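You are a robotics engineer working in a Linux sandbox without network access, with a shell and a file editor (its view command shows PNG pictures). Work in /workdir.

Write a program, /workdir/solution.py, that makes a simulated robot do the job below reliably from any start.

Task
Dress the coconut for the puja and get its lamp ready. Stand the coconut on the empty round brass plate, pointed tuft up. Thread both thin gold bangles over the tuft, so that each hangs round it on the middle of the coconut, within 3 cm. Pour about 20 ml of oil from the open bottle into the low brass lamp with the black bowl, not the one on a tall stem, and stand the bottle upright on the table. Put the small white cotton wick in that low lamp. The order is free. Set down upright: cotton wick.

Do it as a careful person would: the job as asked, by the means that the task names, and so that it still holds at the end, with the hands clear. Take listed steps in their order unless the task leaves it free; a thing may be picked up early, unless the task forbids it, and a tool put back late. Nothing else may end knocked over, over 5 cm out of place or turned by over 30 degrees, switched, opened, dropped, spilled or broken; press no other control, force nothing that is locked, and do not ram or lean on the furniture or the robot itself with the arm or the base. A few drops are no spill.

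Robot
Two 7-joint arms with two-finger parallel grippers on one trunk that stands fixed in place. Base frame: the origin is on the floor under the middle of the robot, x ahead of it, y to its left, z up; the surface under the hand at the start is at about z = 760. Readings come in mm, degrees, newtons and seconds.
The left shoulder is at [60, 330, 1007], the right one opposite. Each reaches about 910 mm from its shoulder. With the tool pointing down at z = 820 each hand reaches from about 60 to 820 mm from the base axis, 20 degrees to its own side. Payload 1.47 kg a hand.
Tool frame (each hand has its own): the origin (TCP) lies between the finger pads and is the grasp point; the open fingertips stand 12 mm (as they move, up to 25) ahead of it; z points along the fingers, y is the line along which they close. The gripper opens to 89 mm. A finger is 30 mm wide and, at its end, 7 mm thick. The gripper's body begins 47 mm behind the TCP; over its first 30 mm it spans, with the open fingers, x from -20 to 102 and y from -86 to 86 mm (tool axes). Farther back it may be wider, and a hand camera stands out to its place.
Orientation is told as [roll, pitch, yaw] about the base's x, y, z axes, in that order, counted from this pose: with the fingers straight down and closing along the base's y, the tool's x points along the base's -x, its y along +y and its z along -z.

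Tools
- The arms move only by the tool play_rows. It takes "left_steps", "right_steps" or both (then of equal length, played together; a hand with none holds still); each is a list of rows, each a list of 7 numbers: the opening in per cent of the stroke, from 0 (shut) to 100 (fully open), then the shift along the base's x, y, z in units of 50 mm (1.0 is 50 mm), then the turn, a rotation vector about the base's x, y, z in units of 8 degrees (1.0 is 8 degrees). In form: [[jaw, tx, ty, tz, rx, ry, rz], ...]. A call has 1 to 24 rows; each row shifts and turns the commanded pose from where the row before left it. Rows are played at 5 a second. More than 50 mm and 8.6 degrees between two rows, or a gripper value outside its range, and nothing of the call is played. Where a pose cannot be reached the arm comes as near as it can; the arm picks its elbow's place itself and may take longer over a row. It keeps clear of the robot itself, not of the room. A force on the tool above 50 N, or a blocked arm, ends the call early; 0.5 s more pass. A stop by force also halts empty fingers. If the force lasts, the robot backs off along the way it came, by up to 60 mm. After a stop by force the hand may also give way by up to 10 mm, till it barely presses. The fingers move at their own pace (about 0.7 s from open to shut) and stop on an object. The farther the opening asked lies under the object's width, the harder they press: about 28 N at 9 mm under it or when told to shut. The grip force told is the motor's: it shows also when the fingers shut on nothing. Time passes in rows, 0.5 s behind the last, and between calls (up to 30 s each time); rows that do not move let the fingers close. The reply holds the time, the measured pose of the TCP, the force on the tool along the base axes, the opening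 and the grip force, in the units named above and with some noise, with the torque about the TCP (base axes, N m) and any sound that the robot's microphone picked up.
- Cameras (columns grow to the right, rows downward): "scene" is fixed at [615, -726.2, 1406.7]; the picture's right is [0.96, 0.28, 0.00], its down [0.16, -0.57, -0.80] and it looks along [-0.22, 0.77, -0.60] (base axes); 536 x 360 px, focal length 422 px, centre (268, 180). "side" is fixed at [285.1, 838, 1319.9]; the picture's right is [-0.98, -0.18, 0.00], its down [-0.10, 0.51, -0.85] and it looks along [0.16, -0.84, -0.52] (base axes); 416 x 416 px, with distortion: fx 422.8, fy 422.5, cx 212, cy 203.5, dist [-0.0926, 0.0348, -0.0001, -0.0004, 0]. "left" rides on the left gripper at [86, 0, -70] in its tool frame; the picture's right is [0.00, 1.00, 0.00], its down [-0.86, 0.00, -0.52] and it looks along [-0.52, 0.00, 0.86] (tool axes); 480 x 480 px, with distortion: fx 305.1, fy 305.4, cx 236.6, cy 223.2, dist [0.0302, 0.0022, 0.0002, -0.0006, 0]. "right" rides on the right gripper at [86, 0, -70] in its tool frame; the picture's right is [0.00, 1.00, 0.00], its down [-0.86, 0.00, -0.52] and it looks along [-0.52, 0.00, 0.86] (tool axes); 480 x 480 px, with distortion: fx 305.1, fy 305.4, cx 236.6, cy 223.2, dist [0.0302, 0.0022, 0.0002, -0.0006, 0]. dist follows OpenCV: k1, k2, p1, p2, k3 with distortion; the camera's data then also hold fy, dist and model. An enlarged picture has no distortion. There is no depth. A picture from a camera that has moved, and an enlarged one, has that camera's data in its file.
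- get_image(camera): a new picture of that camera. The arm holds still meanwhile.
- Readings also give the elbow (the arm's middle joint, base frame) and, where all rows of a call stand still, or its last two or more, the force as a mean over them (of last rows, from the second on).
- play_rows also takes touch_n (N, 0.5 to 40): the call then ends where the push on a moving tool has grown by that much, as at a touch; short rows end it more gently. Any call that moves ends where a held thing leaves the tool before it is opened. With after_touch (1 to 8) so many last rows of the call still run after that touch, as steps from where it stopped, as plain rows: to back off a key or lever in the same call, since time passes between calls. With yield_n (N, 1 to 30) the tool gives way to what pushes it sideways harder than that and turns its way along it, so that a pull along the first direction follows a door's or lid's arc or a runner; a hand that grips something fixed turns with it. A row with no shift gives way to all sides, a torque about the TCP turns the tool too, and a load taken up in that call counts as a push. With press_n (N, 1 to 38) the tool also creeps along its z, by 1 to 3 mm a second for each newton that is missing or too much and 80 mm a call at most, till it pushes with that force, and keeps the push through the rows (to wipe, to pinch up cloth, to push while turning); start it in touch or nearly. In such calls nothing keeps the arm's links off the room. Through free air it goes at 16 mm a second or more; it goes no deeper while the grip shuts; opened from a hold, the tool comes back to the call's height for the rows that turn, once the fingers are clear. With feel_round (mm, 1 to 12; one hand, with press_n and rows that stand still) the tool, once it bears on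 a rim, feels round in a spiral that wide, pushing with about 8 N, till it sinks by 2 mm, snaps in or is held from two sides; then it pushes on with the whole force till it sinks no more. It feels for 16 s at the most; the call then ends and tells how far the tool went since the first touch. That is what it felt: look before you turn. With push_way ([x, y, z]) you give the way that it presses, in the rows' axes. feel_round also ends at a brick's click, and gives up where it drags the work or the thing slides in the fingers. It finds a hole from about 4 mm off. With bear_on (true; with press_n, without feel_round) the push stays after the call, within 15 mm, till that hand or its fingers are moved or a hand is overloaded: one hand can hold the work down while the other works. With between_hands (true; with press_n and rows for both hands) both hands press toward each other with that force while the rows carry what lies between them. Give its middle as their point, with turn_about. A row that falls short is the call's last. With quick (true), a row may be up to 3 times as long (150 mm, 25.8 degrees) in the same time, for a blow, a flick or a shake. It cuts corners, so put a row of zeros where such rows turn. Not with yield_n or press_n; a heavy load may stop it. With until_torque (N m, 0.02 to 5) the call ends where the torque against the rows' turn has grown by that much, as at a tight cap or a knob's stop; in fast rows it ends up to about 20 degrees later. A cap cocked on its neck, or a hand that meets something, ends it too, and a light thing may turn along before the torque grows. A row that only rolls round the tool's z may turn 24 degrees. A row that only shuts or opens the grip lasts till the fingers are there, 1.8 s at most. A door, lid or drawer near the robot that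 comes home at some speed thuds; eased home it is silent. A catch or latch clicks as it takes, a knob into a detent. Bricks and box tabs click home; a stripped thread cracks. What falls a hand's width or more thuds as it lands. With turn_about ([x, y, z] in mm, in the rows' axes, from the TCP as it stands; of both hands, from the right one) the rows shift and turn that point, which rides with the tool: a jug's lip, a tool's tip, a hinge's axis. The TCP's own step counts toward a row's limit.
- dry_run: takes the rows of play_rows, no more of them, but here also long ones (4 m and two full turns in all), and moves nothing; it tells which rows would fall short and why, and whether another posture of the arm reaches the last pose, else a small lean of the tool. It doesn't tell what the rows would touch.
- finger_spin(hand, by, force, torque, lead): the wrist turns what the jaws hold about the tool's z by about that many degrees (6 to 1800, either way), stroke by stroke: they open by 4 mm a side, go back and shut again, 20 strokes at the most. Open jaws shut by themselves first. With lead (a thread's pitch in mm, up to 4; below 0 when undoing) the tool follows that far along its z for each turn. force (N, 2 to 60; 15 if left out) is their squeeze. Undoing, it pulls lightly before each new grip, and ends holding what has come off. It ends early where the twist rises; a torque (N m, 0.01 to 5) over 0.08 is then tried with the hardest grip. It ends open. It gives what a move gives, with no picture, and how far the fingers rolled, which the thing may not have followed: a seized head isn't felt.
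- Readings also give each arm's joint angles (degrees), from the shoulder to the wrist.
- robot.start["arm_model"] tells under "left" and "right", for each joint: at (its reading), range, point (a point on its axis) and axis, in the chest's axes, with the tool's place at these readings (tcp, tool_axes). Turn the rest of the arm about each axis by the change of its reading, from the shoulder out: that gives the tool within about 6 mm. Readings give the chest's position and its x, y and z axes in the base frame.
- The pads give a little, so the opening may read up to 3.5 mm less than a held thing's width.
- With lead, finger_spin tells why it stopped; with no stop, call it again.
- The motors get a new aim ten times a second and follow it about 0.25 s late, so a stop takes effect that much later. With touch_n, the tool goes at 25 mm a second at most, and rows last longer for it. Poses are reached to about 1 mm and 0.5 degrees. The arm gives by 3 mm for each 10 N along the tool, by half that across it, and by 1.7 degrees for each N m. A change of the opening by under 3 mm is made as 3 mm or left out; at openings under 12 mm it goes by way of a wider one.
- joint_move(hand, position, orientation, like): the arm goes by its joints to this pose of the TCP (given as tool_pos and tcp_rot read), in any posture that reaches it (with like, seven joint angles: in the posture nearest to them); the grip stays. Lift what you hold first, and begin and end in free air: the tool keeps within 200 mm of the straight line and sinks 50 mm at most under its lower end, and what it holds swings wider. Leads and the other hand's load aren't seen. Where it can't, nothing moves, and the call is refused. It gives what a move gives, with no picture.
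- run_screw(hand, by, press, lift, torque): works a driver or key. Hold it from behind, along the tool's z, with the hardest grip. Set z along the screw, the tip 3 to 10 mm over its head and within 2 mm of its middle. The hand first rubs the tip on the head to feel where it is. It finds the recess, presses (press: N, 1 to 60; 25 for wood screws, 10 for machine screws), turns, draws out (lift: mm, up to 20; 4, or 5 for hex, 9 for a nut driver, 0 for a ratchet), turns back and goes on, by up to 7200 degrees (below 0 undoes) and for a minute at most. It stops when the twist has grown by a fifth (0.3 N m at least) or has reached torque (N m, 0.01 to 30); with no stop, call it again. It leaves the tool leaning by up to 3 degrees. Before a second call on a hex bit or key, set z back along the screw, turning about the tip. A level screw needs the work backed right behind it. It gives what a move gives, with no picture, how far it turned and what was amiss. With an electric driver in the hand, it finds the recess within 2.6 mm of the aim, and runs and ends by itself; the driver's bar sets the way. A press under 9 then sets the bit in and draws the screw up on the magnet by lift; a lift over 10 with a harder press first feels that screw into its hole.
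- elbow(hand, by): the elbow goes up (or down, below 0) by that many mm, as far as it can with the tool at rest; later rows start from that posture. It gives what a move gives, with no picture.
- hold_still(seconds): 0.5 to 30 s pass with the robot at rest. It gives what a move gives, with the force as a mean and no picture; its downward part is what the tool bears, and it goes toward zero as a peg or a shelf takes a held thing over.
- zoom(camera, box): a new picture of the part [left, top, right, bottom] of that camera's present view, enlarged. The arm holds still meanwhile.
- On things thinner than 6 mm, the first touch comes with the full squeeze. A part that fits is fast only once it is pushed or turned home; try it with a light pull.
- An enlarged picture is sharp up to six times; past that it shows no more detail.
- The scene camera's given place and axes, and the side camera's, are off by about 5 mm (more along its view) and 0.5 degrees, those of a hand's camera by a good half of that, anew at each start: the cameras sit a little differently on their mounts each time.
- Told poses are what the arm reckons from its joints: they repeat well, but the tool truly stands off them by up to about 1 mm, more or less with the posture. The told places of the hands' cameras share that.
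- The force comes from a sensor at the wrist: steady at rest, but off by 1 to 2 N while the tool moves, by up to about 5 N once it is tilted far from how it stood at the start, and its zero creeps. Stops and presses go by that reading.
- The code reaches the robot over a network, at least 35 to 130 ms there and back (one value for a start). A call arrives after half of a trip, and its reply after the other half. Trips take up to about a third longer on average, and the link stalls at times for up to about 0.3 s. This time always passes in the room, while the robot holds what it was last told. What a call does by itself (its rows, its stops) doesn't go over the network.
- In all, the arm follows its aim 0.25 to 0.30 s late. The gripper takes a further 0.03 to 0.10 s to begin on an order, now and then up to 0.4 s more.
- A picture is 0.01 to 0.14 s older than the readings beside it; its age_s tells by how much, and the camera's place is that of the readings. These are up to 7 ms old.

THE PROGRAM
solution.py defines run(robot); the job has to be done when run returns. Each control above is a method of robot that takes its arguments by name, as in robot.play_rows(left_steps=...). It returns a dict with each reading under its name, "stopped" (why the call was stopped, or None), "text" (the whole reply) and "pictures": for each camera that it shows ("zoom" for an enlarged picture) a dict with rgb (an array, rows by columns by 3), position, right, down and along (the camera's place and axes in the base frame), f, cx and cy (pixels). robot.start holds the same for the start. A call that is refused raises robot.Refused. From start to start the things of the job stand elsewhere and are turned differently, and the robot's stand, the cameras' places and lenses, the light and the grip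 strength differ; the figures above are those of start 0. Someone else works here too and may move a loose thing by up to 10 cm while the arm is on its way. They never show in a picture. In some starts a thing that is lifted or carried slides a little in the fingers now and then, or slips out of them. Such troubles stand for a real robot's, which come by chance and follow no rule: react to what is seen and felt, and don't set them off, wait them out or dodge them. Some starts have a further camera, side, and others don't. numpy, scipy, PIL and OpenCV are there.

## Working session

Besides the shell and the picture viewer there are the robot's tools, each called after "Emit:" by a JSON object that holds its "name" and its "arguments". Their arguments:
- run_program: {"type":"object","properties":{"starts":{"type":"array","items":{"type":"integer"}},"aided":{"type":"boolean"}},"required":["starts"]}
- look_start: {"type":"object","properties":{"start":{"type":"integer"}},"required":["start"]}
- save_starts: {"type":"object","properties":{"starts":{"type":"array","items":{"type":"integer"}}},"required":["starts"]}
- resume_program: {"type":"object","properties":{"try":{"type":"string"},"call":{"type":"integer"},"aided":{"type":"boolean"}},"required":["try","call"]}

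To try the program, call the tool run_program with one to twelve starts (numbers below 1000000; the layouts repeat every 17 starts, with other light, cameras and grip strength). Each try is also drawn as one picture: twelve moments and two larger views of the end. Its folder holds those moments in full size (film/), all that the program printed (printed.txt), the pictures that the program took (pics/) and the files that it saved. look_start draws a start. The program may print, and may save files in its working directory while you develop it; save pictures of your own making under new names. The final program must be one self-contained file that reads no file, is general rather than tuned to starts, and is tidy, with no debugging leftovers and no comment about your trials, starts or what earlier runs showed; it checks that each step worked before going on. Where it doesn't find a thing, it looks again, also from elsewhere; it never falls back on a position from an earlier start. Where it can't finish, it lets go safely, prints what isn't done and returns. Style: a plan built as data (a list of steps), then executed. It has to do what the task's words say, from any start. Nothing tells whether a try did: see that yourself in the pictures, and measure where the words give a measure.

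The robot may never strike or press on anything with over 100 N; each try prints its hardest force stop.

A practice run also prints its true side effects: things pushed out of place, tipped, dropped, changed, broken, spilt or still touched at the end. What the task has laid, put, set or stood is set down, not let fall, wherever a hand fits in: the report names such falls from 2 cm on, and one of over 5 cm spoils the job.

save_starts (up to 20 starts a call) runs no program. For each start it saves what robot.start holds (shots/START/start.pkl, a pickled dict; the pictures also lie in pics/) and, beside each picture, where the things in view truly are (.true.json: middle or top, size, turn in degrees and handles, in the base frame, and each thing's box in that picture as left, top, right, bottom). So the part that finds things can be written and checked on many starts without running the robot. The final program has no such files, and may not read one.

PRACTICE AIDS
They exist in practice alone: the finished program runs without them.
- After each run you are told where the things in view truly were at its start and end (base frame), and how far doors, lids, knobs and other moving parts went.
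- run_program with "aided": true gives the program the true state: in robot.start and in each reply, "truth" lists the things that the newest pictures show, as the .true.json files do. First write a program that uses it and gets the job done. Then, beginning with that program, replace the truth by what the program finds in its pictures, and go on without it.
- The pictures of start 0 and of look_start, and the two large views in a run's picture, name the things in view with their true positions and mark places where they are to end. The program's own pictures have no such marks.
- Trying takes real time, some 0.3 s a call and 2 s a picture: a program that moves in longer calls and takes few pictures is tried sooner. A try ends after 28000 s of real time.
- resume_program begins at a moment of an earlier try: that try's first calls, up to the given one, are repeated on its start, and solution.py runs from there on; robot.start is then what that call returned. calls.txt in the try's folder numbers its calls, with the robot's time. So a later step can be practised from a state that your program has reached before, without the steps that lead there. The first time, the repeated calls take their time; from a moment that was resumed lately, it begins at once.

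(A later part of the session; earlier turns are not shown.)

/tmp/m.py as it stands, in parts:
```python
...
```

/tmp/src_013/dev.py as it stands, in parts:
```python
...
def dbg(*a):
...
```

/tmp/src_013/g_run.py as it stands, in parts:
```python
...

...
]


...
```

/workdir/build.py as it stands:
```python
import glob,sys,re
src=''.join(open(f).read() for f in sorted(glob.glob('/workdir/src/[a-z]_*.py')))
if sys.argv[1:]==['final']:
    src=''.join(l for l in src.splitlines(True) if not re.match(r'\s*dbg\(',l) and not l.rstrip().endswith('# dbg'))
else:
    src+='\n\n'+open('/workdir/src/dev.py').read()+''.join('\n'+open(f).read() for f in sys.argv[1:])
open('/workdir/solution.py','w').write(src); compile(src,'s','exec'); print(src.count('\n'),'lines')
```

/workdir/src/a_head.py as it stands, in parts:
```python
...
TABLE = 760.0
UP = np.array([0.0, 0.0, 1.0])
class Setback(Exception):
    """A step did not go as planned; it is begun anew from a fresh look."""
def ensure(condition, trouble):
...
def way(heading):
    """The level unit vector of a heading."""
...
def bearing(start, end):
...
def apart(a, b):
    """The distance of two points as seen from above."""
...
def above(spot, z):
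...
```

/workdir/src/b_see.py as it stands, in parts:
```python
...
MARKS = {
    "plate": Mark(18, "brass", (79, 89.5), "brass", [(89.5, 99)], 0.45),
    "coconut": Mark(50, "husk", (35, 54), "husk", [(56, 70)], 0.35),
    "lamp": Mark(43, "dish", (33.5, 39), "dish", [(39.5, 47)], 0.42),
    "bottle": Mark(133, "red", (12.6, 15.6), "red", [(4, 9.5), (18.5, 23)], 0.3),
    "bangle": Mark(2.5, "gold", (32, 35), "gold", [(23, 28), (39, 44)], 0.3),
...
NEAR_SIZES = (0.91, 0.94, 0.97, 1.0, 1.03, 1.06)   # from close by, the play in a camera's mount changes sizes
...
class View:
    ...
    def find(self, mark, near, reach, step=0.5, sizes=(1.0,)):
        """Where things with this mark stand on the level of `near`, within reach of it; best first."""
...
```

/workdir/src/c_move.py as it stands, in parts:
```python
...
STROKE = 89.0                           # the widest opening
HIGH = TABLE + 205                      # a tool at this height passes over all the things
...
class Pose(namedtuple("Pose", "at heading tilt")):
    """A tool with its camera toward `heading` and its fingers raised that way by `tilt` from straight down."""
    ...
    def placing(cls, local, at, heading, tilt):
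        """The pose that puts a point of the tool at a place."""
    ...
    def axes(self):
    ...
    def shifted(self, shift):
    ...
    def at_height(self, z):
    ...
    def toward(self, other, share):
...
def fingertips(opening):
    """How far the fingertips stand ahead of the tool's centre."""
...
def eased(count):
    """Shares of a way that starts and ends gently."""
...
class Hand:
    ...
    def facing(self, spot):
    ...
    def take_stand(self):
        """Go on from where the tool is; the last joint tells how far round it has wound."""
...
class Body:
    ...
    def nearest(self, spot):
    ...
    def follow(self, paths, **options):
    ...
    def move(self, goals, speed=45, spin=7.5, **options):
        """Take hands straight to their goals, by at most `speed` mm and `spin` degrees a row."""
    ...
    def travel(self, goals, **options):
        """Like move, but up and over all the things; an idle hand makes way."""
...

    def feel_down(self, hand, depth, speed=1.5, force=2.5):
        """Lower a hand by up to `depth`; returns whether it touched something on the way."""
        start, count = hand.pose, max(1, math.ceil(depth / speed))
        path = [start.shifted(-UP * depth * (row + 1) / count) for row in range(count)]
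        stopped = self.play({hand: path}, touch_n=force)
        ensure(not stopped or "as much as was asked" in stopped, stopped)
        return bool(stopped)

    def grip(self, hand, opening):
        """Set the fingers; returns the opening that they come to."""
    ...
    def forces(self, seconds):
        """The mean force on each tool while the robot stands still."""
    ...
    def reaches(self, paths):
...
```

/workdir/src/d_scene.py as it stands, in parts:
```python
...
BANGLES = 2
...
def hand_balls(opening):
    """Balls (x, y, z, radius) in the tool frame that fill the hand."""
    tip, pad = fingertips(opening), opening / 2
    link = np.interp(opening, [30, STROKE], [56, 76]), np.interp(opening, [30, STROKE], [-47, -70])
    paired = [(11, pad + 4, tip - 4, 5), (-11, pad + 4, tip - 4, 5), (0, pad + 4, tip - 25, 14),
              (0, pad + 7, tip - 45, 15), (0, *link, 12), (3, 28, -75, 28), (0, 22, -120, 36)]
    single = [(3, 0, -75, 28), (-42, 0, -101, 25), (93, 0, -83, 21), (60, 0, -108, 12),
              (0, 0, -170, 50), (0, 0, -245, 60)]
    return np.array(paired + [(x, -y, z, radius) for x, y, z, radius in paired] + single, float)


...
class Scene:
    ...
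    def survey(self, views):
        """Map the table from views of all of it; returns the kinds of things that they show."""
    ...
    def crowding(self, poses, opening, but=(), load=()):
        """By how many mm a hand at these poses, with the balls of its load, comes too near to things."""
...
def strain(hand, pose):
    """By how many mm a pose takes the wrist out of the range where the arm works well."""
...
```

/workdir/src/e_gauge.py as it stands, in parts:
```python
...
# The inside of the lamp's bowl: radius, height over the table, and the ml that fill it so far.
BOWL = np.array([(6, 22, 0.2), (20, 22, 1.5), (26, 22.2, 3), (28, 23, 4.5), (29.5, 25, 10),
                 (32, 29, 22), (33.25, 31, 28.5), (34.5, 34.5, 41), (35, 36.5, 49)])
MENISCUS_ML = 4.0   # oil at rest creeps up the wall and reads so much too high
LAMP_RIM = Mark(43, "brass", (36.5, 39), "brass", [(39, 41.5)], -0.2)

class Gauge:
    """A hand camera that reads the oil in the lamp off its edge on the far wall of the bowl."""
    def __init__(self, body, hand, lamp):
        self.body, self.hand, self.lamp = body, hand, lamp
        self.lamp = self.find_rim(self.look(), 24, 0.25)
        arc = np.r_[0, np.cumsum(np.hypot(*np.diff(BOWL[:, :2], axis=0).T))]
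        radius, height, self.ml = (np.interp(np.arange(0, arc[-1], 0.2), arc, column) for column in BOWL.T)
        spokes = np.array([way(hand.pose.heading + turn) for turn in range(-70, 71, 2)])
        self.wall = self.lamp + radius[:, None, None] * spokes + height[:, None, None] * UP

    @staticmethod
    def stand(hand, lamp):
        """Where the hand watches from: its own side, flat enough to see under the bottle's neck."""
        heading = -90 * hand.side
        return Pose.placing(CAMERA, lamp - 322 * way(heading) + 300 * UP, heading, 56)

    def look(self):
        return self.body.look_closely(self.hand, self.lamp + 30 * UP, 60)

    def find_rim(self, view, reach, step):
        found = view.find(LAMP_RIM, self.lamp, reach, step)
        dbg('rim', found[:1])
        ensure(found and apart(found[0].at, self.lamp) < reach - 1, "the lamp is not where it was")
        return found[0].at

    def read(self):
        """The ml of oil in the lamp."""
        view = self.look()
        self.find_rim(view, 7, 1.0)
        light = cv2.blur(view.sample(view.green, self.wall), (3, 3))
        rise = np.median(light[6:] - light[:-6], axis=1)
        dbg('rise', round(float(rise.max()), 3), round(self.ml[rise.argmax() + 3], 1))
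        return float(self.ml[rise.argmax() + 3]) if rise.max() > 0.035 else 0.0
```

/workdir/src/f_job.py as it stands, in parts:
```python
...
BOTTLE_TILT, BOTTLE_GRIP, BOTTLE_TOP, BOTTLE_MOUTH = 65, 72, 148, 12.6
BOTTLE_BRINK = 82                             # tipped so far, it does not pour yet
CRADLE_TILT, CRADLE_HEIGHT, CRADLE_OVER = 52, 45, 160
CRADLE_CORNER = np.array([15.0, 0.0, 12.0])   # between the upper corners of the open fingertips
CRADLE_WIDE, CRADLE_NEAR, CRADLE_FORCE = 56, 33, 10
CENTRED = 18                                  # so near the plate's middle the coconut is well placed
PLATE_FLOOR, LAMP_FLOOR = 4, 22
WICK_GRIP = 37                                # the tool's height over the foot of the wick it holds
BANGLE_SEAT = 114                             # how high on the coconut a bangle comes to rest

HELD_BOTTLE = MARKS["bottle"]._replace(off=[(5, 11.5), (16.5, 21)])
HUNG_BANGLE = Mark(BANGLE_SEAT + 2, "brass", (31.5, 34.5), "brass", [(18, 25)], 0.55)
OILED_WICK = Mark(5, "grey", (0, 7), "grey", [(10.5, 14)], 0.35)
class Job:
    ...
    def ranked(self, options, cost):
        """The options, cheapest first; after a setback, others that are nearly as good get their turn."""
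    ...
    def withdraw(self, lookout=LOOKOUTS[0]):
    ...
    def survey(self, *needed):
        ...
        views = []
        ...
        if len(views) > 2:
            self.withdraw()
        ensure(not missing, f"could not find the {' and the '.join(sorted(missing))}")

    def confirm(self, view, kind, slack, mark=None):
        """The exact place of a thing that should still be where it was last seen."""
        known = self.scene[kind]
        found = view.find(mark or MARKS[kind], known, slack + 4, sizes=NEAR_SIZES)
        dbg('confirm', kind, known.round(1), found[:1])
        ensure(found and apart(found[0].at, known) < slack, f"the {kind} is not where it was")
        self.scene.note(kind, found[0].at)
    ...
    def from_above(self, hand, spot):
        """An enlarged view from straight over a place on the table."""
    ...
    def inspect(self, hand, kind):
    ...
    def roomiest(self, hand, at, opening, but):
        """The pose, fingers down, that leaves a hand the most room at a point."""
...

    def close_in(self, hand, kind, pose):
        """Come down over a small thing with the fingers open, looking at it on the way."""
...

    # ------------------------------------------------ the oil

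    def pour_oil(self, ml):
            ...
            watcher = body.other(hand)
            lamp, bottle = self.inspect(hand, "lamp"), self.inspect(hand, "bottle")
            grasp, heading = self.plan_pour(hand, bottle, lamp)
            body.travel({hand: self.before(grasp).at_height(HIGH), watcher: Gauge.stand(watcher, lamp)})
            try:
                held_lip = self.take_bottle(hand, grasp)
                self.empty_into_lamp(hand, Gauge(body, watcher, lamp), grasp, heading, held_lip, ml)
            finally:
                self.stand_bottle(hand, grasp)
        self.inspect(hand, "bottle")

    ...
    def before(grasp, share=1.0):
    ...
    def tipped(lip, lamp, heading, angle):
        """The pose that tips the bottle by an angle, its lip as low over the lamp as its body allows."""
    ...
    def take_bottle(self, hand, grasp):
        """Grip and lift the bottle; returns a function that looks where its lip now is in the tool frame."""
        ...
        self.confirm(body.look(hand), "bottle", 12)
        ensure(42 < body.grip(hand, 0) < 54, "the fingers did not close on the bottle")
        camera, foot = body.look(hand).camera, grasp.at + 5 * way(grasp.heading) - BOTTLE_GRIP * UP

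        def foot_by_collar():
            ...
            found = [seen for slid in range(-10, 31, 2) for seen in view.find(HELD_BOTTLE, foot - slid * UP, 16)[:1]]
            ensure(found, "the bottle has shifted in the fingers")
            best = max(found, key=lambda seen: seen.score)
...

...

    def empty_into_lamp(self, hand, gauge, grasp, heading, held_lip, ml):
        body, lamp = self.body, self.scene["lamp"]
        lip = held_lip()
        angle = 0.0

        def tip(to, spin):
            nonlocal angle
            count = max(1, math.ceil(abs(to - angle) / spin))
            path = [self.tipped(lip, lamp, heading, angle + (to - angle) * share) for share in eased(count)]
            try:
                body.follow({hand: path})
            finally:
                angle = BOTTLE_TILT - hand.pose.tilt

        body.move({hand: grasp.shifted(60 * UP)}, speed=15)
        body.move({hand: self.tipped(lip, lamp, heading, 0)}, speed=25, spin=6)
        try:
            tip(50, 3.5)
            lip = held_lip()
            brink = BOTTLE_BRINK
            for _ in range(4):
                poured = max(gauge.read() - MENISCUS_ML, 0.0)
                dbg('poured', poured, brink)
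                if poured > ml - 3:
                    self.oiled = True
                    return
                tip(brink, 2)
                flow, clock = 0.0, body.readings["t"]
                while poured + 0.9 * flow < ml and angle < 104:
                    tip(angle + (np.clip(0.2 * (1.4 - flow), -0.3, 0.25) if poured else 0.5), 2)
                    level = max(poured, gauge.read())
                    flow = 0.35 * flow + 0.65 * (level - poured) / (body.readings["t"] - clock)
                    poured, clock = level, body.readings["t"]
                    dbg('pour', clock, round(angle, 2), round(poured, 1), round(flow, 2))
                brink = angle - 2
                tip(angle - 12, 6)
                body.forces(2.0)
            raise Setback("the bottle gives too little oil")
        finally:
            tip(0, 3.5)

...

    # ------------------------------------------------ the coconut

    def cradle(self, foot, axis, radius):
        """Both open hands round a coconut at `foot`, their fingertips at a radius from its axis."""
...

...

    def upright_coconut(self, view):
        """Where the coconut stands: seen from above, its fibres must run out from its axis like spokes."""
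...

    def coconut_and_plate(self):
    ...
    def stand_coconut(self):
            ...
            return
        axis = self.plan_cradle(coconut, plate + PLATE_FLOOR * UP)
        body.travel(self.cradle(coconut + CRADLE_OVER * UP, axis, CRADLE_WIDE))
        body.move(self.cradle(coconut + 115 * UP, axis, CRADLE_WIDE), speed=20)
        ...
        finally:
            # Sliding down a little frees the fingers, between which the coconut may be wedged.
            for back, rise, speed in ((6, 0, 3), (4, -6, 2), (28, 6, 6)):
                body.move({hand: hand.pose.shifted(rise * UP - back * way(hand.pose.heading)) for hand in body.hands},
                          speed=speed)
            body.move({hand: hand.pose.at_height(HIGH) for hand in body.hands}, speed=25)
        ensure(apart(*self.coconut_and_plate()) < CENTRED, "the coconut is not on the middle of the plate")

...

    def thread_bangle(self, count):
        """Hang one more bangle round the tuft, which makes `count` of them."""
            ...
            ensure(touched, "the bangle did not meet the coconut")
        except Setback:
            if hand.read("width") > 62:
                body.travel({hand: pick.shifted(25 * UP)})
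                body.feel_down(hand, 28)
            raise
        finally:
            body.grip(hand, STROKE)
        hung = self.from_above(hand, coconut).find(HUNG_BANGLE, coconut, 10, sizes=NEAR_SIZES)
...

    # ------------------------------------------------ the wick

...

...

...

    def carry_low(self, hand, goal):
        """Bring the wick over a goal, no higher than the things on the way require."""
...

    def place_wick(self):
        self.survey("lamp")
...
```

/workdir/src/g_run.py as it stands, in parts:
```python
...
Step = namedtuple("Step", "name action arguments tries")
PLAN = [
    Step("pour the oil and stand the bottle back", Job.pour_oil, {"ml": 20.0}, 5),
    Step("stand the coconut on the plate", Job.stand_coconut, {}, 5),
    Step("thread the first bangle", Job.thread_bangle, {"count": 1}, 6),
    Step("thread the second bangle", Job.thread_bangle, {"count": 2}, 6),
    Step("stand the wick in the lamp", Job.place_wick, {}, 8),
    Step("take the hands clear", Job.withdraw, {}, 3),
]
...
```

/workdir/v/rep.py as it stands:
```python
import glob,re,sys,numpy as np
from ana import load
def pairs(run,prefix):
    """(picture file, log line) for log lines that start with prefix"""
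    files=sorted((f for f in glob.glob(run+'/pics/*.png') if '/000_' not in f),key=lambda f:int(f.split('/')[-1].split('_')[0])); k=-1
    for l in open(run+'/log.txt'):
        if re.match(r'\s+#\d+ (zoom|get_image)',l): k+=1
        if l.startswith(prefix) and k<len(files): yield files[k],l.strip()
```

```bash
cd /workdir && cp -r src /tmp/src_014
python3 - <<'E'
import re
def sub(f,a,b):
    s=open(f).read(); assert s.count(a)==1,(f,a,s.count(a)); open(f,'w').write(s.replace(a,b))
g='src/e_gauge.py'
sub(g,'''BOWL = np.array([(6, 22, 0.2), (20, 22, 1.5), (26, 22.2, 3), (28, 23, 4.5), (29.5, 25, 10),
                 (32, 29, 22), (33.25, 31, 28.5), (34.5, 34.5, 41), (35, 36.5, 49)])
MENISCUS_ML = 4.0   # oil at rest creeps up the wall and reads so much too high
''','''BOWL = np.array([(6, 22, 0.2), (20, 22, 1), (26, 22.2, 2), (28, 23, 3), (29.5, 25, 8),
                 (32, 29, 20), (33.25, 31, 26.5), (34.5, 34.5, 39), (35, 36.5, 47)])
FAINT_EDGE, DARK_EDGE = 0.035, 0.22   # steps in brightness at the edge of running oil and of oil at rest
MENISCUS_ML = 5.0                     # oil at rest creeps up the wall and reads so much too high
''')
sub(g,'''        return float(self.ml[rise.argmax() + 3]) if rise.max() > 0.035 else 0.0
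''','''        if rise.max() < FAINT_EDGE:
            return 0.0
        return max(0.0, float(self.ml[rise.argmax() + 3]) - MENISCUS_ML * (rise.max() > DARK_EDGE))
''')
d='src/d_scene.py'
sub(d,'''(0, *link, 12), (3, 28, -75, 28), (0, 22, -120, 36)]''','''(0, *link, 12), (3, 28, -75, 28), (0, 22, -120, 36), (45, 55, -247, 78)]''')
sub(d,'''in the tool frame that fill the hand."""''','''in the tool frame that fill the hand and the wrist."""''')
c='src/c_move.py'
sub(c,'''    def feel_down(self''','''    def unfold(self, hand, pose, posture):
        """Go by the joints to a pose high in the air, so that the arm is in a known posture."""
        turn = Rotation.from_matrix(pose.axes * [-1, 1, -1]).as_euler("xyz", degrees=True)
        with suppress(self.robot.Refused):
            self.readings.update(self.robot.joint_move(hand=hand.name, position=pose.at.tolist(),
                                                       orientation=turn.tolist(), like=posture))
            hand.take_stand()
            dbg('unfolded', hand.name, hand.pose, hand.read('joint angles'), self.readings['t'], self.readings['stopped'])

    def feel_down(self''')
j='src/f_job.py'
sub(j,'''BOTTLE_BRINK = 82 ''','''BOTTLE_HELD = 44                              # a narrower grip has slid up to the bottle's neck
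BOTTLE_BRINK = 82 ''')
sub(j,'''CENTRED = 18 ''','''CRADLE_POSTURE = [0, 20, 0, 110, 60, 65, -125]   # joint angles with the elbow and the wrist high
CENTRED = 18 ''')
sub(j,'''            lamp, bottle = self.inspect(hand, "lamp"), self.inspect(hand, "bottle")
''','''            bottle, lamp = self.inspect(hand, "bottle"), self.inspect(hand, "lamp")
''')
sub(j,'''            try:
                held_lip = self.take_bottle(hand, grasp)
                self.empty_into_lamp(hand, Gauge(body, watcher, lamp), grasp, heading, held_lip, ml)
''','''            gauge = Gauge(body, watcher, lamp)
            try:
                held_lip = self.take_bottle(hand, grasp)
                self.empty_into_lamp(hand, gauge, grasp, heading, held_lip, ml)
''')
sub(j,'''        ensure(42 < body.grip(hand, 0) < 54,''','''        ensure(BOTTLE_HELD < body.grip(hand, 0) < 54,''')
sub(j,'''            ensure(found, "the bottle has shifted in the fingers")''','''            ensure(found and hand.read("width") > BOTTLE_HELD, "the bottle has slid down in the fingers")''')
s=open(j).read()
a=s.index("    def empty_into_lamp"); b=s.index("    # ------------------------------------------------ the coconut")
s=s[:a]+'''    def empty_into_lamp(self, hand, gauge, grasp, heading, held_lip, ml):
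        body, lamp = self.body, self.scene["lamp"]
        body.move({hand: grasp.shifted(60 * UP)}, speed=15)
        body.move({hand: self.tipped(held_lip(), lamp, heading, 0)}, speed=25, spin=6)
        lip, angle = held_lip(), 0.0

        def tip(to, spin):
            nonlocal angle
            count = max(1, math.ceil(abs(to - angle) / spin))
            path = [self.tipped(lip, lamp, heading, angle + (to - angle) * share) for share in eased(count)]
            try:
                body.follow({hand: path})
            finally:
                angle = BOTTLE_TILT - hand.pose.tilt
            ensure(hand.read("width") > BOTTLE_HELD, "the bottle has slid down in the fingers")

        try:
            for stage in (25, 50):
                tip(stage, 3.5)
                lip = held_lip()
            brink = BOTTLE_BRINK
            for _ in range(4):
                poured = gauge.read()
                dbg('poured', poured, brink)
                if poured > ml - 2.5:
                    self.oiled = True
                    return
                tip(brink, 2)
                flow, clock = 0.0, body.readings["t"]
                while poured + 0.9 * flow < ml and angle < 104:
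                    tip(angle + (np.clip(0.2 * (1.4 - flow), -0.3, 0.25) if poured else 0.5), 2)
                    level = max(poured, gauge.read())
                    flow = 0.35 * flow + 0.65 * (level - poured) / (body.readings["t"] - clock)
                    poured, clock = level, body.readings["t"]
                    dbg('pour', clock, round(angle, 2), round(poured, 1), round(flow, 2))
                brink = angle - 2
                tip(angle - 12, 6)
                body.forces(2.0)
            raise Setback("the bottle gives too little oil")
        finally:
            tip(0, 3.5)

    def stand_bottle(self, hand, grasp):
        """Put the bottle, if it is held, back where it stood, down to a touch, and back away."""
        body = self.body
        if hand.opening < STROKE and hand.read("width") > 15:
            if apart(hand.pose.at, grasp.at) > 10:
                over = grasp.shifted((60 if hand.read("width") > BOTTLE_HELD else 125) * UP)
                with suppress(Setback):
                    body.move({hand: hand.pose.at_height(max(over.at[2], hand.pose.at[2]))}, speed=15)
                    body.move({hand: over}, speed=25, spin=6)
            with suppress(Setback):
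                body.feel_down(hand, hand.pose.at[2] - grasp.at[2] + 6, speed=2.5)
        body.grip(hand, STROKE)
        body.move({hand: self.before(hand.pose)}, speed=15)

'''+s[b:]
a=s.index("    def cradle(self"); b=s.index("    def upright_coconut")
s=s[:a]+'''    @staticmethod
    def half_cradle(foot, heading, radius):
        """An open hand at a coconut that stands at `foot`, its fingertips at a radius from the coconut's axis."""
        return Pose.placing(CRADLE_CORNER, foot + CRADLE_HEIGHT * UP - radius * way(heading), heading, CRADLE_TILT)

    def cradle(self, foot, axis, radius):
        return {hand: self.half_cradle(foot, axis - 90 - 90 * hand.side, radius) for hand in self.body.hands}

    def plan_cradle(self, start, end):
        """The line along which the hands hold the coconut between them; None if they do not both reach it."""
        def stands(axis):
            return [self.cradle(start + CRADLE_OVER * UP, axis, CRADLE_WIDE), self.cradle(start, axis, CRADLE_WIDE),
                    self.cradle(start, axis, 24), self.cradle(end, axis, 24), self.cradle(end, axis, CRADLE_WIDE),
                    self.cradle(end + CRADLE_OVER * UP, axis, CRADLE_WIDE)]

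        def paths(axis):
            return {hand: [stand[hand] for stand in stands(axis)] for hand in self.body.hands}

        def cost(axis):
            return abs(axis - 90) / 10 + sum(2 * self.scene.crowding(path, STROKE, ["coconut", "plate"])
                                             + max(strain(hand, pose) for pose in path) / 3
                                             for hand, path in paths(axis).items())

        dbg('cradle', [(axis, round(cost(axis), 1)) for axis in range(50, 131, 10)])
        return next((axis for axis in self.ranked(range(50, 131, 5), cost)[:6] if self.body.reaches(paths(axis))), None)

    def nudge_coconut(self, coconut, plate):
        """Slide the coconut toward the plate with the one hand that reaches it, low down so that it does not tip."""
        body, hand, far = self.body, self.body.nearest(coconut), 70
        aim = hand.facing(coconut) + (bearing(coconut, plate) - hand.facing(coconut) + 180) % 360 - 180
        foot = coconut - 8 * UP

        def cost(heading):
            path = [self.half_cradle(foot, heading, radius) for radius in np.linspace(CRADLE_WIDE, 24 - far, 6)]
            load = [*path[0].axes.T @ (foot + 45 * UP - 32 * way(heading) - path[0].at), 45]
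            return (2 * self.scene.crowding(path, STROKE, ["coconut"], load) + strain(hand, path[0]) / 3
                    + abs(heading - aim) / 5)

        heading = self.ranked(aim + np.arange(-40, 41, 10), cost)[0]
        dbg('nudge', aim, heading, cost(heading))
        body.travel({hand: self.half_cradle(coconut + CRADLE_OVER * UP, heading, CRADLE_WIDE)})
        body.move({hand: self.half_cradle(coconut + 115 * UP, heading, CRADLE_WIDE)}, speed=20)
        foot = self.confirm(body.look(hand), "coconut", 20) - 8 * UP
        body.move({hand: self.half_cradle(foot, heading, CRADLE_WIDE)}, speed=10, touch_n=5)
        try:
            body.move({hand: self.half_cradle(foot, heading, 24 - far)}, speed=4, touch_n=15)
        finally:
            self.let_go_of_coconut([hand])

    def let_go_of_coconut(self, hands):
        """Back away; sliding down a little frees the fingers, between which the coconut may be wedged."""
        for back, rise, speed in ((6, 0, 3), (4, -6, 2), (28, 6, 6)):
            self.body.move({hand: hand.pose.shifted(rise * UP - back * way(hand.pose.heading)) for hand in hands},
                           speed=speed)
        self.body.move({hand: hand.pose.at_height(HIGH) for hand in hands}, speed=25)

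'''+s[b:]
open(j,'w').write(s)
sub(j,'''        axis = self.plan_cradle(coconut, plate + PLATE_FLOOR * UP)
''','''        self.withdraw()
        for hand in body.hands:
            body.unfold(hand, Pose(np.array([480.0, 200 * hand.side, 1080]), -90 * hand.side, CRADLE_TILT),
                        CRADLE_POSTURE)
        axis = self.plan_cradle(coconut, plate + PLATE_FLOOR * UP)
        if axis is None:
            self.nudge_coconut(coconut, plate)
            raise Setback("only one hand reached the coconut, and has slid it nearer")
''')
sub(j,'''            # Sliding down a little frees the fingers, between which the coconut may be wedged.
            for back, rise, speed in ((6, 0, 3), (4, -6, 2), (28, 6, 6)):
                body.move({hand: hand.pose.shifted(rise * UP - back * way(hand.pose.heading)) for hand in body.hands},
                          speed=speed)
            body.move({hand: hand.pose.at_height(HIGH) for hand in body.hands}, speed=25)
''','''            self.let_go_of_coconut(body.hands)
''')
s=open(j).read()
a=s.index("    def thread_bangle"); b=s.index("    # ------------------------------------------------ the wick")
s=s[:a]+'''    def take_bangle(self, hand):
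        """Grip the bangle across its width, with the fingertips on the table."""
        body = self.body
        pose = self.roomiest(hand, above(self.scene["bangle"], TABLE + fingertips(STROKE)), STROKE, ["bangle"])
        bangle = self.close_in(hand, "bangle", pose)
        body.move({hand: pose._replace(at=above(bangle, pose.at[2] + 16))}, speed=15)
        ensure(body.feel_down(hand, 24) and hand.pose.at[2] < pose.at[2] + 7, "the fingers did not reach the table")
        dbg('table', hand.pose.at)
        # The fingertips advance as they close; the hand gives way so that they just brush the table.
        for opening in (78, 0):
            body.move({hand: hand.pose.shifted(2.5 * UP)})
            body.grip(hand, opening)

    def hang_bangle(self, hand, coconut):
        """Bring the held bangle over the tuft and lower it to a touch; if that fails, lay it back."""
        body, pick = self.body, hand.pose

        def held():
            return 62 < hand.read("width") < 72

        ensure(held(), "the fingers did not close on the bangle")
        ring = fingertips(hand.read("width"))
        over = min((Pose.placing(ring * UP, above(coconut, HIGH - 15), hand.facing(coconut), tilt) for tilt in (0, 8, 16)),
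                   key=lambda pose: strain(hand, pose) + 2 * pose.tilt)
        beside = above(coconut, pick.at[2]) + min(190, apart(coconut, pick.at)) * way(bearing(coconut, pick.at))
        load = [(*30 * way(turn)[:2], ring - 3, 6) for turn in range(0, 360, 30)]
        try:
            if apart(beside, pick.at) > 30:
                self.carry_low(hand, Pose(beside, over.heading, 0), load)
            body.travel({hand: over}, speed=35)
            self.confirm(body.look(hand), "coconut", 22, MARKS["coconut"]._replace(least=0.2))
            ensure(held(), "the bangle slipped from the fingers")
            body.move({hand: hand.pose.at_height(TABLE + PLATE_FLOOR + BANGLE_SEAT + ring + 22)}, speed=10, touch_n=4)
            ensure(body.feel_down(hand, 36, force=2), "the bangle did not meet the coconut")
            dbg('seat', hand.pose.at)
        except Setback as trouble:
            if held():
                body.travel({hand: pick.shifted(25 * UP)})
                body.feel_down(hand, 28)
                raise
            ensure(apart(hand.pose.at, over.at) < 10, trouble)

    def thread_bangle(self, count):
        """Hang one more bangle round the tuft, which makes `count` of them."""
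        self.survey("coconut", "bangle")
        hand = self.body.nearest(self.scene["bangle"])
        coconut = self.upright_coconut(self.from_above(hand, self.scene["coconut"]))
        try:
            self.take_bangle(hand)
            self.hang_bangle(hand, coconut)
        finally:
            self.body.grip(hand, STROKE)
        hung = self.from_above(hand, coconut).find(HUNG_BANGLE, coconut, 10, sizes=NEAR_SIZES)
        dbg('hung', hung)
        ensure(hung, "the bangle is not round the tuft")
        self.survey("coconut")
        ensure(len(self.scene.things["bangle"]) <= BANGLES - count, "the bangle has fallen back on the table")

'''+s[b:]
a=s.index("    def carry_low"); b=s.index("    def place_wick")
s=s[:a]+s[b:]
s=s.replace('''    # ------------------------------------------------ the oil
''','''    def carry_low(self, hand, goal, load):
        """Bring a small thing over a goal, no higher than the things on the way require."""
        for z in np.arange(max(hand.pose.at[2], goal.at[2]) + 15, HIGH + 25, 10):
            path = [hand.pose.toward(goal, share).at_height(z) for share in np.linspace(0, 1, 30)]
            if self.scene.crowding(path, hand.read("width"), load=load) < 2:
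                break
        dbg('carry at', z)
        self.body.move({hand: hand.pose.at_height(hand.pose.at[2] + 12)}, speed=6)
        self.body.move({hand: path[0]}, speed=20)
        self.body.move({hand: path[-1]}, speed=30)

    # ------------------------------------------------ the oil
''')
open(j,'w').write(s)
E
grep -n 'carry_low' src/f_job.py
```

```text
91:    def carry_low(self, hand, goal, load):
421:                self.carry_low(hand, Pose(beside, over.heading, 0), load)
494:            self.carry_low(hand, goal)
502:                self.carry_low(hand, goal)
```

```bash
cd /workdir && cat > /tmp/sub.py <<'E'
def sub(f,a,b,n=1):
    s=open(f).read(); assert s.count(a)==n,(f,a,s.count(a)); open(f,'w').write(s.replace(a,b))
E
cp /tmp/sub.py v/sub.py; python3 - <<'E'
import sys; sys.path.insert(0,'v')
from sub import sub
j='src/f_job.py'
sub(j,'''    def carry_low(self, hand, goal, load):''','''    def carry_low(self, hand, goal, kind):''')
sub(j,'''hand.read("width"), load=load) < 2''','''hand.read("width"), [kind], LOADS[kind]) < 2''')
sub(j,'''        load = [(*30 * way(turn)[:2], ring - 3, 6) for turn in range(0, 360, 30)]
''','')
sub(j,'''over.heading, 0), load)''','''over.heading, 0), "bangle")''')
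sub(j,'''self.carry_low(hand, goal)''','''self.carry_low(hand, goal, "wick")''',2)
sub(j,'''        except Setback as trouble:
            if held():
                body.travel({hand: pick.shifted(25 * UP)})
                body.feel_down(hand, 28)
                raise
            ensure(apart(hand.pose.at, over.at) < 10, trouble)
''','''        except Setback:
            if held():
                body.travel({hand: pick.shifted(25 * UP)})
                body.feel_down(hand, 28)
            if apart(hand.pose.at, over.at) > 10:   # one that slips right over the tuft may well hang there
                raise
''')
sub(j,'''
HELD_BOTTLE =''','''
# Carried things as balls (x, y, z, radius) in the tool frame.
LOADS = {"wick": [(0, 0, WICK_GRIP - 8, 9)], "bangle": [(*32 * way(turn)[:2], 16, 4) for turn in range(0, 360, 20)]}

HELD_BOTTLE =''')
sub(j,'''        self.inspect(hand, "bottle")

    @staticmethod
    def before''','''        self.inspect(hand, "bottle")

    def see_bottle(self):
        self.survey("bottle")

    @staticmethod
    def before''')
g='src/g_run.py'
sub(g,'''Job.stand_coconut, {}, 5),''','''Job.stand_coconut, {}, 8),''')
sub(g,'''    Step("take the hands''','''    Step("see that the coconut is still on the plate", Job.stand_coconut, {}, 3),
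    Step("see that the bottle still stands", Job.see_bottle, {}, 1),
    Step("take the hands''')
E
cat > hooks/nudge.py <<'E'
def _n(job):
    job.survey("coconut", "plate")
    c, p = job.coconut_and_plate()
    job.withdraw()
    for hand in job.body.hands:
        job.body.unfold(hand, Pose(np.array([480.0, 200 * hand.side, 1080]), -90 * hand.side, CRADLE_TILT), CRADLE_POSTURE)
    job.nudge_coconut(c, p)
    dbg('NUDGED', c, job.coconut_and_plate())
PLAN[:] = ([] if 0 else [Step('nudge', _n, {}, 2)]) + PLAN[1:4] + PLAN[5:]
E
python3 build.py hooks/nudge.py
```

```text
1107 lines
```

Emit:
{"name": "run_program", "arguments": {"starts": [31,45,37,18], "aided": true}}

```text
start 31: the program ran to its end; ended at 688 s after 395 calls; force stops 0; side effects: none; picture: runs/016_start31/film.png
truly, at the start (base frame, mm): coconut middle [528.0, 364.0, 838.0], turned 90.0 degrees; brass flower plate middle [487.0, -9.0, 769.0], turned -180.0 degrees; gold bangle middle [346.0, 172.0, 762.0], turned 40.0 degrees; gold bangle middle [404.0, -273.0, 762.0], turned -125.0 degrees; lamp oil bottle middle [509.0, -377.0, 834.0], turned 79.0 degrees; low brass lamp middle [523.0, -246.0, 781.0], turned -83.0 degrees; puja table top [720.0, 0.0, 760.0], turned -90.0 degrees; cotton wick middle [390.0, 291.0, 774.0], turned 9.0 degrees; kubera lamp top [529.0, -245.0, 782.0], turned -83.0 degrees
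truly, at the end (base frame, mm): coconut middle [491.0, -16.0, 842.0], turned 76.0 degrees; brass flower plate middle [487.0, -9.0, 769.0], turned -180.0 degrees; gold bangle middle [489.0, -16.0, 874.0], turned 57.0 degrees; gold bangle middle [397.0, -270.0, 762.0], turned -125.0 degrees; lamp oil bottle middle [509.0, -377.0, 834.0], turned 79.0 degrees; low brass lamp middle [523.0, -246.0, 781.0], turned -83.0 degrees; puja table top [720.0, 0.0, 760.0], turned -90.0 degrees; cotton wick middle [390.0, 291.0, 774.0], turned 9.0 degrees; kubera lamp top [529.0, -245.0, 782.0], turned -83.0 degrees
truly, parts that move: rubber key tag turns from 0 (shut) to 100 (open) degrees: -0 at the start, -0 to -0 on the way, -0 at the end; large split ring turns from 0 (shut) to 110 (open) degrees: -0 at the start, -0 to -0 on the way, -0 at the end; medallion turns from 0 (shut) to 100 (open) degrees: 0 at the start, 0 to 0 on the way, 0 at the end; cash box lock turns from 0 (shut) to 90 (open) degrees: 0 at the start, 0 to 0 on the way, 0 at the end; cash box lid turns from 0 (shut) to 105 (open) degrees: -0 at the start, -0 to -0 on the way, -0 at the end
stand the coconut on the plate: the coconut is not where it was
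stand the coconut on the plate: the coconut is not where it was
stand the coconut on the plate: the coconut is not where it was
stand the coconut on the plate: the coconut is not where it was
stand the coconut on the plate: the coconut is not where it was
stand the coconut on the plate: the coconut is not where it was
stand the coconut on the plate: the coconut is not where it was
stand the coconut on the plate: the coconut is not where it was
thread the second bangle: a pose is out of reach
thread the second bangle: a pose is out of reach
thread the second bangle: a pose is out of reach
thread the second bangle: a pose is out of reach
thread the second bangle: stopped in row 1 (right hand): the held thing left the tool; the commanded pose is now the measured one
thread the second bangle: a pose is out of reach
Not done: stand the coconut on the plate; thread the second bangle

start 45: the program ran to its end; ended at 272 s after 179 calls; force stops 0; side effects: none; picture: runs/016_start45/film.png
truly, at the start (base frame, mm): coconut middle [581.0, 327.0, 838.0], turned 166.0 degrees; brass flower plate middle [595.0, 30.0, 769.0], turned -90.0 degrees; gold bangle middle [447.0, 241.0, 762.0], turned 25.0 degrees; gold bangle middle [456.0, -187.0, 762.0], turned -52.0 degrees; lamp oil bottle middle [622.0, -279.0, 834.0], turned 44.0 degrees; low brass lamp middle [562.0, -141.0, 781.0], turned -173.0 degrees; puja table top [820.0, 50.0, 760.0], turned -90.0 degrees; cotton wick middle [646.0, 421.0, 774.0], turned -119.0 degrees; kubera lamp top [563.0, -147.0, 782.0], turned -173.0 degrees
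truly, at the end (base frame, mm): coconut middle [597.0, 30.0, 842.0], turned 163.0 degrees; brass flower plate middle [595.0, 30.0, 769.0], turned -90.0 degrees; gold bangle middle [595.0, 30.0, 878.0], turned 10.0 degrees; gold bangle middle [596.0, 30.0, 874.0], turned 70.0 degrees; lamp oil bottle middle [622.0, -279.0, 834.0], turned 44.0 degrees; low brass lamp middle [562.0, -141.0, 781.0], turned -173.0 degrees; puja table top [820.0, 50.0, 760.0], turned -90.0 degrees; cotton wick middle [646.0, 421.0, 774.0], turned -119.0 degrees; kubera lamp top [563.0, -147.0, 782.0], turned -173.0 degrees
truly, parts that move: rubber key tag turns from 0 (shut) to 100 (open) degrees: -0 at the start, -0 to -0 on the way, -0 at the end; large split ring turns from 0 (shut) to 110 (open) degrees: -0 at the start, -0 to -0 on the way, -0 at the end; medallion turns from 0 (shut) to 100 (open) degrees: 0 at the start, 0 to 0 on the way, 0 at the end; left table drawer slides from 0 (shut) to 260 (open) mm: 0 at the start, 0 to 0 on the way, 0 at the end; right table drawer slides from 0 (shut) to 260 (open) mm: 0 at the start, 0 to 0 on the way, 0 at the end
thread the first bangle: stopped in row 3 (right hand): the held thing left the tool; the commanded pose is now the measured one
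All steps are done.

start 37: the program ran to its end; ended at 238 s after 157 calls; force stops 0; side effects: none; picture: runs/016_start37/film.png
truly, at the start (base frame, mm): coconut middle [560.0, 274.0, 838.0], turned -3.0 degrees; brass flower plate middle [485.0, 7.0, 769.0], turned 33.0 degrees; gold bangle middle [433.0, 361.0, 762.0], turned 129.0 degrees; gold bangle middle [408.0, -211.0, 762.0], turned 148.0 degrees; lamp oil bottle middle [470.0, -475.0, 834.0], turned 141.0 degrees; low brass lamp middle [445.0, -353.0, 781.0], turned -7.0 degrees; puja table top [770.0, 50.0, 760.0], turned -90.0 degrees; cotton wick middle [545.0, 381.0, 774.0], turned 141.0 degrees; kubera lamp top [446.0, -347.0, 782.0], turned -7.0 degrees; oil bottle cap middle [650.0, -370.0, 767.0], turned -90.0 degrees; rubber key tag middle [761.0, 47.0, 783.0], turned to -0.0 degrees (shut 0.0, open 100.0); dimple key middle [783.0, 68.0, 768.0], turned -5.0 degrees; left table drawer middle [550.0, 330.0, 663.0], slid to 0.0 (shut 0.0, open 260.0); large split ring middle [776.0, 32.0, 769.0], turned to -0.0 degrees (shut 0.0, open 110.0); rose petal middle [727.0, 360.0, 766.0], turned 96.0 degrees
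truly, at the end (base frame, mm): coconut middle [487.0, 12.0, 842.0], turned 1.0 degrees; brass flower plate middle [485.0, 7.0, 769.0], turned 33.0 degrees; gold bangle middle [489.0, 15.0, 878.0], turned 88.0 degrees; gold bangle middle [488.0, 11.0, 874.0], turned 169.0 degrees; lamp oil bottle middle [470.0, -475.0, 834.0], turned 141.0 degrees; low brass lamp middle [445.0, -353.0, 781.0], turned -7.0 degrees; puja table top [770.0, 50.0, 760.0], turned -90.0 degrees; cotton wick middle [545.0, 381.0, 774.0], turned 141.0 degrees; kubera lamp top [446.0, -347.0, 782.0], turned -7.0 degrees
truly, parts that move: rubber key tag turns from 0 (shut) to 100 (open) degrees: -0 at the start, -0 to -0 on the way, -0 at the end; left table drawer slides from 0 (shut) to 260 (open) mm: 0 at the start, 0 to 0 on the way, 0 at the end; large split ring turns from 0 (shut) to 110 (open) degrees: -0 at the start, -0 to -0 on the way, -0 at the end; medallion turns from 0 (shut) to 100 (open) degrees: 0 at the start, 0 to 0 on the way, 0 at the end
All steps are done.

start 18: the program ran to its end; ended at 239 s after 156 calls; force stops 0; side effects: none; picture: runs/016_start18/film.png
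truly, at the start (base frame, mm): coconut middle [580.0, 383.0, 838.0], turned 89.0 degrees; brass flower plate middle [545.0, 30.0, 769.0], turned -90.0 degrees; gold bangle middle [473.0, 240.0, 762.0], turned -89.0 degrees; gold bangle middle [487.0, -137.0, 762.0], turned 12.0 degrees; lamp oil bottle middle [481.0, -489.0, 834.0], turned 22.0 degrees; low brass lamp middle [647.0, -263.0, 781.0], turned 90.0 degrees; puja table top [770.0, 50.0, 760.0], turned -90.0 degrees; cotton wick middle [569.0, 515.0, 774.0], turned -169.0 degrees; kubera lamp top [641.0, -263.0, 782.0], turned 90.0 degrees
truly, at the end (base frame, mm): coconut middle [544.0, 31.0, 842.0], turned 102.0 degrees; brass flower plate middle [545.0, 30.0, 769.0], turned -90.0 degrees; gold bangle middle [544.0, 35.0, 878.0], turned -107.0 degrees; gold bangle middle [545.0, 31.0, 874.0], turned 22.0 degrees; lamp oil bottle middle [481.0, -489.0, 834.0], turned 22.0 degrees; low brass lamp middle [647.0, -263.0, 781.0], turned 90.0 degrees; puja table top [770.0, 50.0, 760.0], turned -90.0 degrees; cotton wick middle [569.0, 515.0, 774.0], turned -169.0 degrees; kubera lamp top [641.0, -263.0, 782.0], turned 90.0 degrees
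truly, parts that move: rubber key tag turns from 0 (shut) to 100 (open) degrees: -0 at the start, -0 to -0 on the way, -0 at the end; large split ring turns from 0 (shut) to 110 (open) degrees: -0 at the start, -0 to -0 on the way, -0 at the end; medallion turns from 0 (shut) to 100 (open) degrees: 0 at the start, 0 to 0 on the way, 0 at the end; cash box lock turns from 0 (shut) to 90 (open) degrees: 0 at the start, 0 to 0 on the way, 0 at the end; cash box lid turns from 0 (shut) to 105 (open) degrees: -0 at the start, -0 to -0 on the way, -0 at the end; small split ring turns from 0 (shut) to 80 (open) degrees: -0 at the start, -0 to -0 on the way, -0 at the end
All steps are done.
```

```bash
cd /workdir; for s in 31 45 37 18; do echo == $s; grep -E '^(unfolded|nudge|NUDGED|SETBACK|cradle \[|carry at|dry|confirm coconut|spokes|coconut)' runs/016_start$s/log.txt | cut -c1-230 | head -$([ $s = 31 ] && echo 50 || echo 16); done; python3 v/m.py '016_start31' 'SETBACK' 4 400
```

```text
== 31
coconut [(0.72, [538.0, 366.0])]
coconut [(0.7, [538.0, 366.0])]
confirm coconut [538.5 366.  760. ] [Sighting(score=0.8173608779907227, at=array([533.5, 362.5, 760. ]))]
spokes 2.3318975
unfolded left Pose(at=array([ 480.2,  200.2, 1079.9]), heading=-89.9213064673815, tilt=51.900058506814034) [  -4.4   -9.3   -3.   120.4   51.4   82.4 -111. ] 22.9 None
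unfolded right Pose(at=array([ 480.5, -200.3, 1080.3]), heading=90.14239760665133, tilt=52.00023353825992) [  -4.3   -9.1   -3.2  120.1   51.5   82.7 -111.2] 25.9 None
nudge -96.58194465517802 -86.58194465517802 2.0
confirm coconut [533.5 362.5 760. ] [Sighting(score=0.6525650024414062, at=array([526., 350., 760.]))]
coconut [(0.78, [538.0, 288.0])]
confirm coconut [538.5 288.  760. ] [Sighting(score=0.8416892886161804, at=array([534. , 287.5, 760. ]))]
spokes 2.3560755
NUDGED [533.5 362.5 760. ] (array([534. , 287.5, 760. ]), array([490.5, -14.5, 760. ]))
coconut [(0.81, [538.0, 288.0])]
confirm coconut [538.5 288.  760. ] [Sighting(score=0.7968981862068176, at=array([534.5, 287.5, 760. ]))]
spokes 2.4135625
unfolded left Pose(at=array([ 480.7,  199.7, 1080.1]), heading=-90.17869353261847, tilt=51.90005850681403) [  -5.7   -9.    -1.8  120.1   51.5   82.8 -111.1] 79.2 None
unfolded right Pose(at=array([ 480. , -199.7, 1079.7]), heading=89.91563556891796, tilt=52.100932188571186) [  -9.6   -9.2    1.7  120.3   52.2   83.2 -111.3] 81.7 None
cradle [(50, 100.7), (60, 87.2), (70, 44.9), (80, 7.4), (90, 13.1), (100, 21.1), (110, 28.0), (120, 42.4), (130, 66.8)]
dry {}
confirm coconut [534.5 287.5 760. ] [Sighting(score=0.6180371046066284, at=array([524.5, 275. , 760. ]))]
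confirm coconut [524.5 275.  760. ] [Sighting(score=0.673020601272583, at=array([527.5, 298. , 760. ]))]
SETBACK stand the coconut on the plate the coconut is not where it was
coconut [(0.77, [538.0, 288.0])]
confirm coconut [538.5 288.  760. ] [Sighting(score=0.8400404453277588, at=array([534. , 287.5, 760. ]))]
spokes 2.3864717
unfolded left Pose(at=array([ 480.4,  199.8, 1079.7]), heading=-90.17858571983356, tilt=51.800058628533826) [  -5.7   -9.    -1.8  120.    51.4   82.9 -111.1] 105.3 None
unfolded right Pose(at=array([ 479.8, -199.8, 1079.8]), heading=90.25803124359064, tilt=52.200232553997495) [  -4.8   -9.    -2.8  120.2   51.6   82.9 -111.2] 108.1 None
cradle [(50, 100.5), (60, 86.9), (70, 46.2), (80, 10.7), (90, 13.7), (100, 21.1), (110, 28.1), (120, 42.1), (130, 66.4)]
dry {}
confirm coconut [534.  287.5 760. ] [Sighting(score=0.6166011095046997, at=array([525. , 275.5, 760. ]))]
confirm coconut [525.  275.5 760. ] [Sighting(score=0.6884289979934692, at=array([527.5, 298.5, 760. ]))]
SETBACK stand the coconut on the plate the coconut is not where it was
coconut [(0.79, [540.0, 288.0])]
confirm coconut [540. 288. 760.] [Sighting(score=0.8346102833747864, at=array([534.5, 287.5, 760. ]))]
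spokes 2.3849018
unfolded left Pose(at=array([ 480.1,  199.5, 1079.6]), heading=-90.13608132799328, tilt=51.90052656131279) [  -5.9   -9.1   -1.6  120.2   51.6   82.9 -111. ] 131.9 None
unfolded right Pose(at=array([ 479.9, -200. , 1080. ]), heading=89.95781705883974, tilt=52.10023304716918) [  -5.3   -9.2   -2.3  120.3   51.6   82.7 -111. ] 134.8 None
cradle [(50, 100.6), (60, 87.0), (70, 44.8), (80, 10.7), (90, 13.4), (100, 21.1), (110, 27.8), (120, 42.3), (130, 66.6)]
dry {}
confirm coconut [534.5 287.5 760. ] [Sighting(score=0.6253730058670044, at=array([525., 276., 760.]))]
confirm coconut [525. 276. 760.] [Sighting(score=0.6809999942779541, at=array([527.5, 298.5, 760. ]))]
SETBACK stand the coconut on the plate the coconut is not where it was
coconut [(0.78, [540.0, 288.0])]
confirm coconut [540. 288. 760.] [Sighting(score=0.7861645817756653, at=array([534., 287., 760.]))]
spokes 2.2184448
unfolded left Pose(at=array([ 480.7,  199.5, 1080.1]), heading=-90.03608132799332, tilt=51.90052656131279) [  -6.9   -9.    -0.7  120.1   51.7   82.9 -111. ] 158.4 None
unfolded right Pose(at=array([ 480.5, -199.9, 1079.7]), heading=90.2, tilt=52.10000000000001) [  -4.3   -9.    -3.2  120.2   51.5   82.7 -111.2] 161.3 None
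cradle [(50, 100.5), (60, 87.0), (70, 44.9), (80, 10.7), (90, 12.2), (100, 20.5), (110, 26.4), (120, 42.2), (130, 66.6)]
dry {}
confirm coconut [534. 287. 760.] [Sighting(score=0.6197367906570435, at=array([525., 277., 760.]))]
== 45
coconut [(0.78, [588.0, 328.0])]
coconut [(0.8, [588.0, 328.0])]
confirm coconut [588.  328.5 760. ] [Sighting(score=0.9175970554351807, at=array([581.5, 327. , 760. ]))]
spokes 2.810974
unfolded left Pose(at=array([ 480.5,  199.9, 1079.9]), heading=-89.9, tilt=51.7) [  -3.7   -9.3   -3.6  120.3   51.3   82.3 -110.8] 23.0 None
unfolded right Pose(at=array([ 480.3, -199.9, 1079.7]), heading=89.84261275222862, tilt=51.90023402725388) [  -4.1   -9.4   -3.3  120.5   51.4   82.2 -111. ] 26.0 None
nudge -87.20495060088179 -77.20495060088179 2.0
confirm coconut [581.5 327.  760. ] [Sighting(score=0.7996629476547241, at=array([583., 320., 760.]))]
coconut [(0.78, [604.0, 255.0])]
confirm coconut [604.5 255.  760. ] [Sighting(score=0.9133393168449402, at=array([597. , 256.5, 760. ]))]
spokes 2.756045
NUDGED [581.5 327.  760. ] (array([597. , 256.5, 760. ]), array([596. ,  29.5, 760. ]))
coconut [(0.77, [604.0, 256.0])]
confirm coconut [604.5 256.5 760. ] [Sighting(score=0.9165955185890198, at=array([597.5, 256. , 760. ]))]
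spokes 2.8592224
unfolded left Pose(at=array([ 480.1,  199.7, 1079.6]), heading=-89.95717162276324, tilt=51.80023451413526) [  -7.5   -9.2   -0.1  120.3   51.7   82.8 -111.1] 80.0 None
== 37
coconut [(0.86, [566.0, 279.0])]
coconut [(0.83, [566.0, 279.0])]
confirm coconut [565.5 279.  760. ] [Sighting(score=0.9150129556655884, at=array([560.5, 277.5, 760. ]))]
spokes 2.3782413
unfolded left Pose(at=array([ 480.6,  200. , 1080.3]), heading=-90.07869353261856, tilt=51.90005850681403) [  -4.    -9.1   -3.4  120.1   51.3   82.7 -110.9] 22.3 None
unfolded right Pose(at=array([ 480.5, -200.6, 1079.9]), heading=90.2, tilt=51.79999999999999) [  -4.4   -9.1   -3.1  120.1   51.3   82.7 -111.1] 25.7 None
nudge -105.09157267859489 -95.09157267859489 10.238947854195388
confirm coconut [560.5 277.5 760. ] [Sighting(score=0.7894455194473267, at=array([563.5, 265. , 760. ]))]
coconut [(0.85, [564.0, 208.0])]
confirm coconut [564.  208.5 760. ] [Sighting(score=0.9341766238212585, at=array([558., 209., 760.]))]
spokes 2.3780918
NUDGED [560.5 277.5 760. ] (array([558., 209., 760.]), array([488.,  10., 760.]))
coconut [(0.83, [562.0, 208.0])]
confirm coconut [562.5 208.5 760. ] [Sighting(score=0.9262171387672424, at=array([558., 209., 760.]))]
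spokes 2.418128
unfolded left Pose(at=array([ 480. ,  200.3, 1079.7]), heading=-90.12119889431096, tilt=52.000058384566096) [ -12.    -9.1    3.9  120.2   52.3   83.6 -111.9] 77.6 None
== 18
coconut [(0.74, [582.0, 392.0])]
coconut [(0.72, [582.0, 392.0])]
confirm coconut [582.  391.5 760. ] [Sighting(score=0.9075658321380615, at=array([576.5, 386. , 760. ]))]
spokes 2.6916058
unfolded left Pose(at=array([ 480.2,  200.7, 1080.3]), heading=-90.25824494694905, tilt=52.300232058760606) [  -4.4   -8.9   -3.3  120.1   51.6   83.  -111.3] 23.6 None
unfolded right Pose(at=array([ 479.8, -200.1, 1080.1]), heading=89.820984468623, tilt=52.20005813850156) [  -4.6   -9.4   -3.   120.6   51.8   82.4 -111.2] 26.6 None
nudge -95.12819104185284 -65.12819104185284 8.266038200666614
confirm coconut [576.5 386.  760. ] [Sighting(score=0.777076244354248, at=array([587. , 378.5, 760. ]))]
coconut [(0.74, [609.0, 336.0])]
confirm coconut [609. 336. 760.] [Sighting(score=0.9095215201377869, at=array([606.5, 333.5, 760. ]))]
spokes 2.7125928
NUDGED [576.5 386.  760. ] (array([606.5, 333.5, 760. ]), array([545. ,  34.5, 760. ]))
coconut [(0.74, [610.0, 336.0])]
confirm coconut [610.5 336.  760. ] [Sighting(score=0.9040662050247192, at=array([606.5, 333.5, 760. ]))]
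spokes 2.7164006
unfolded left Pose(at=array([ 480.3,  200.2, 1080.2]), heading=-89.86359595505041, tilt=52.00052546106819) [  -7.7   -9.3   -0.1  120.4   51.9   82.7 -111.4] 80.5 None
14
```

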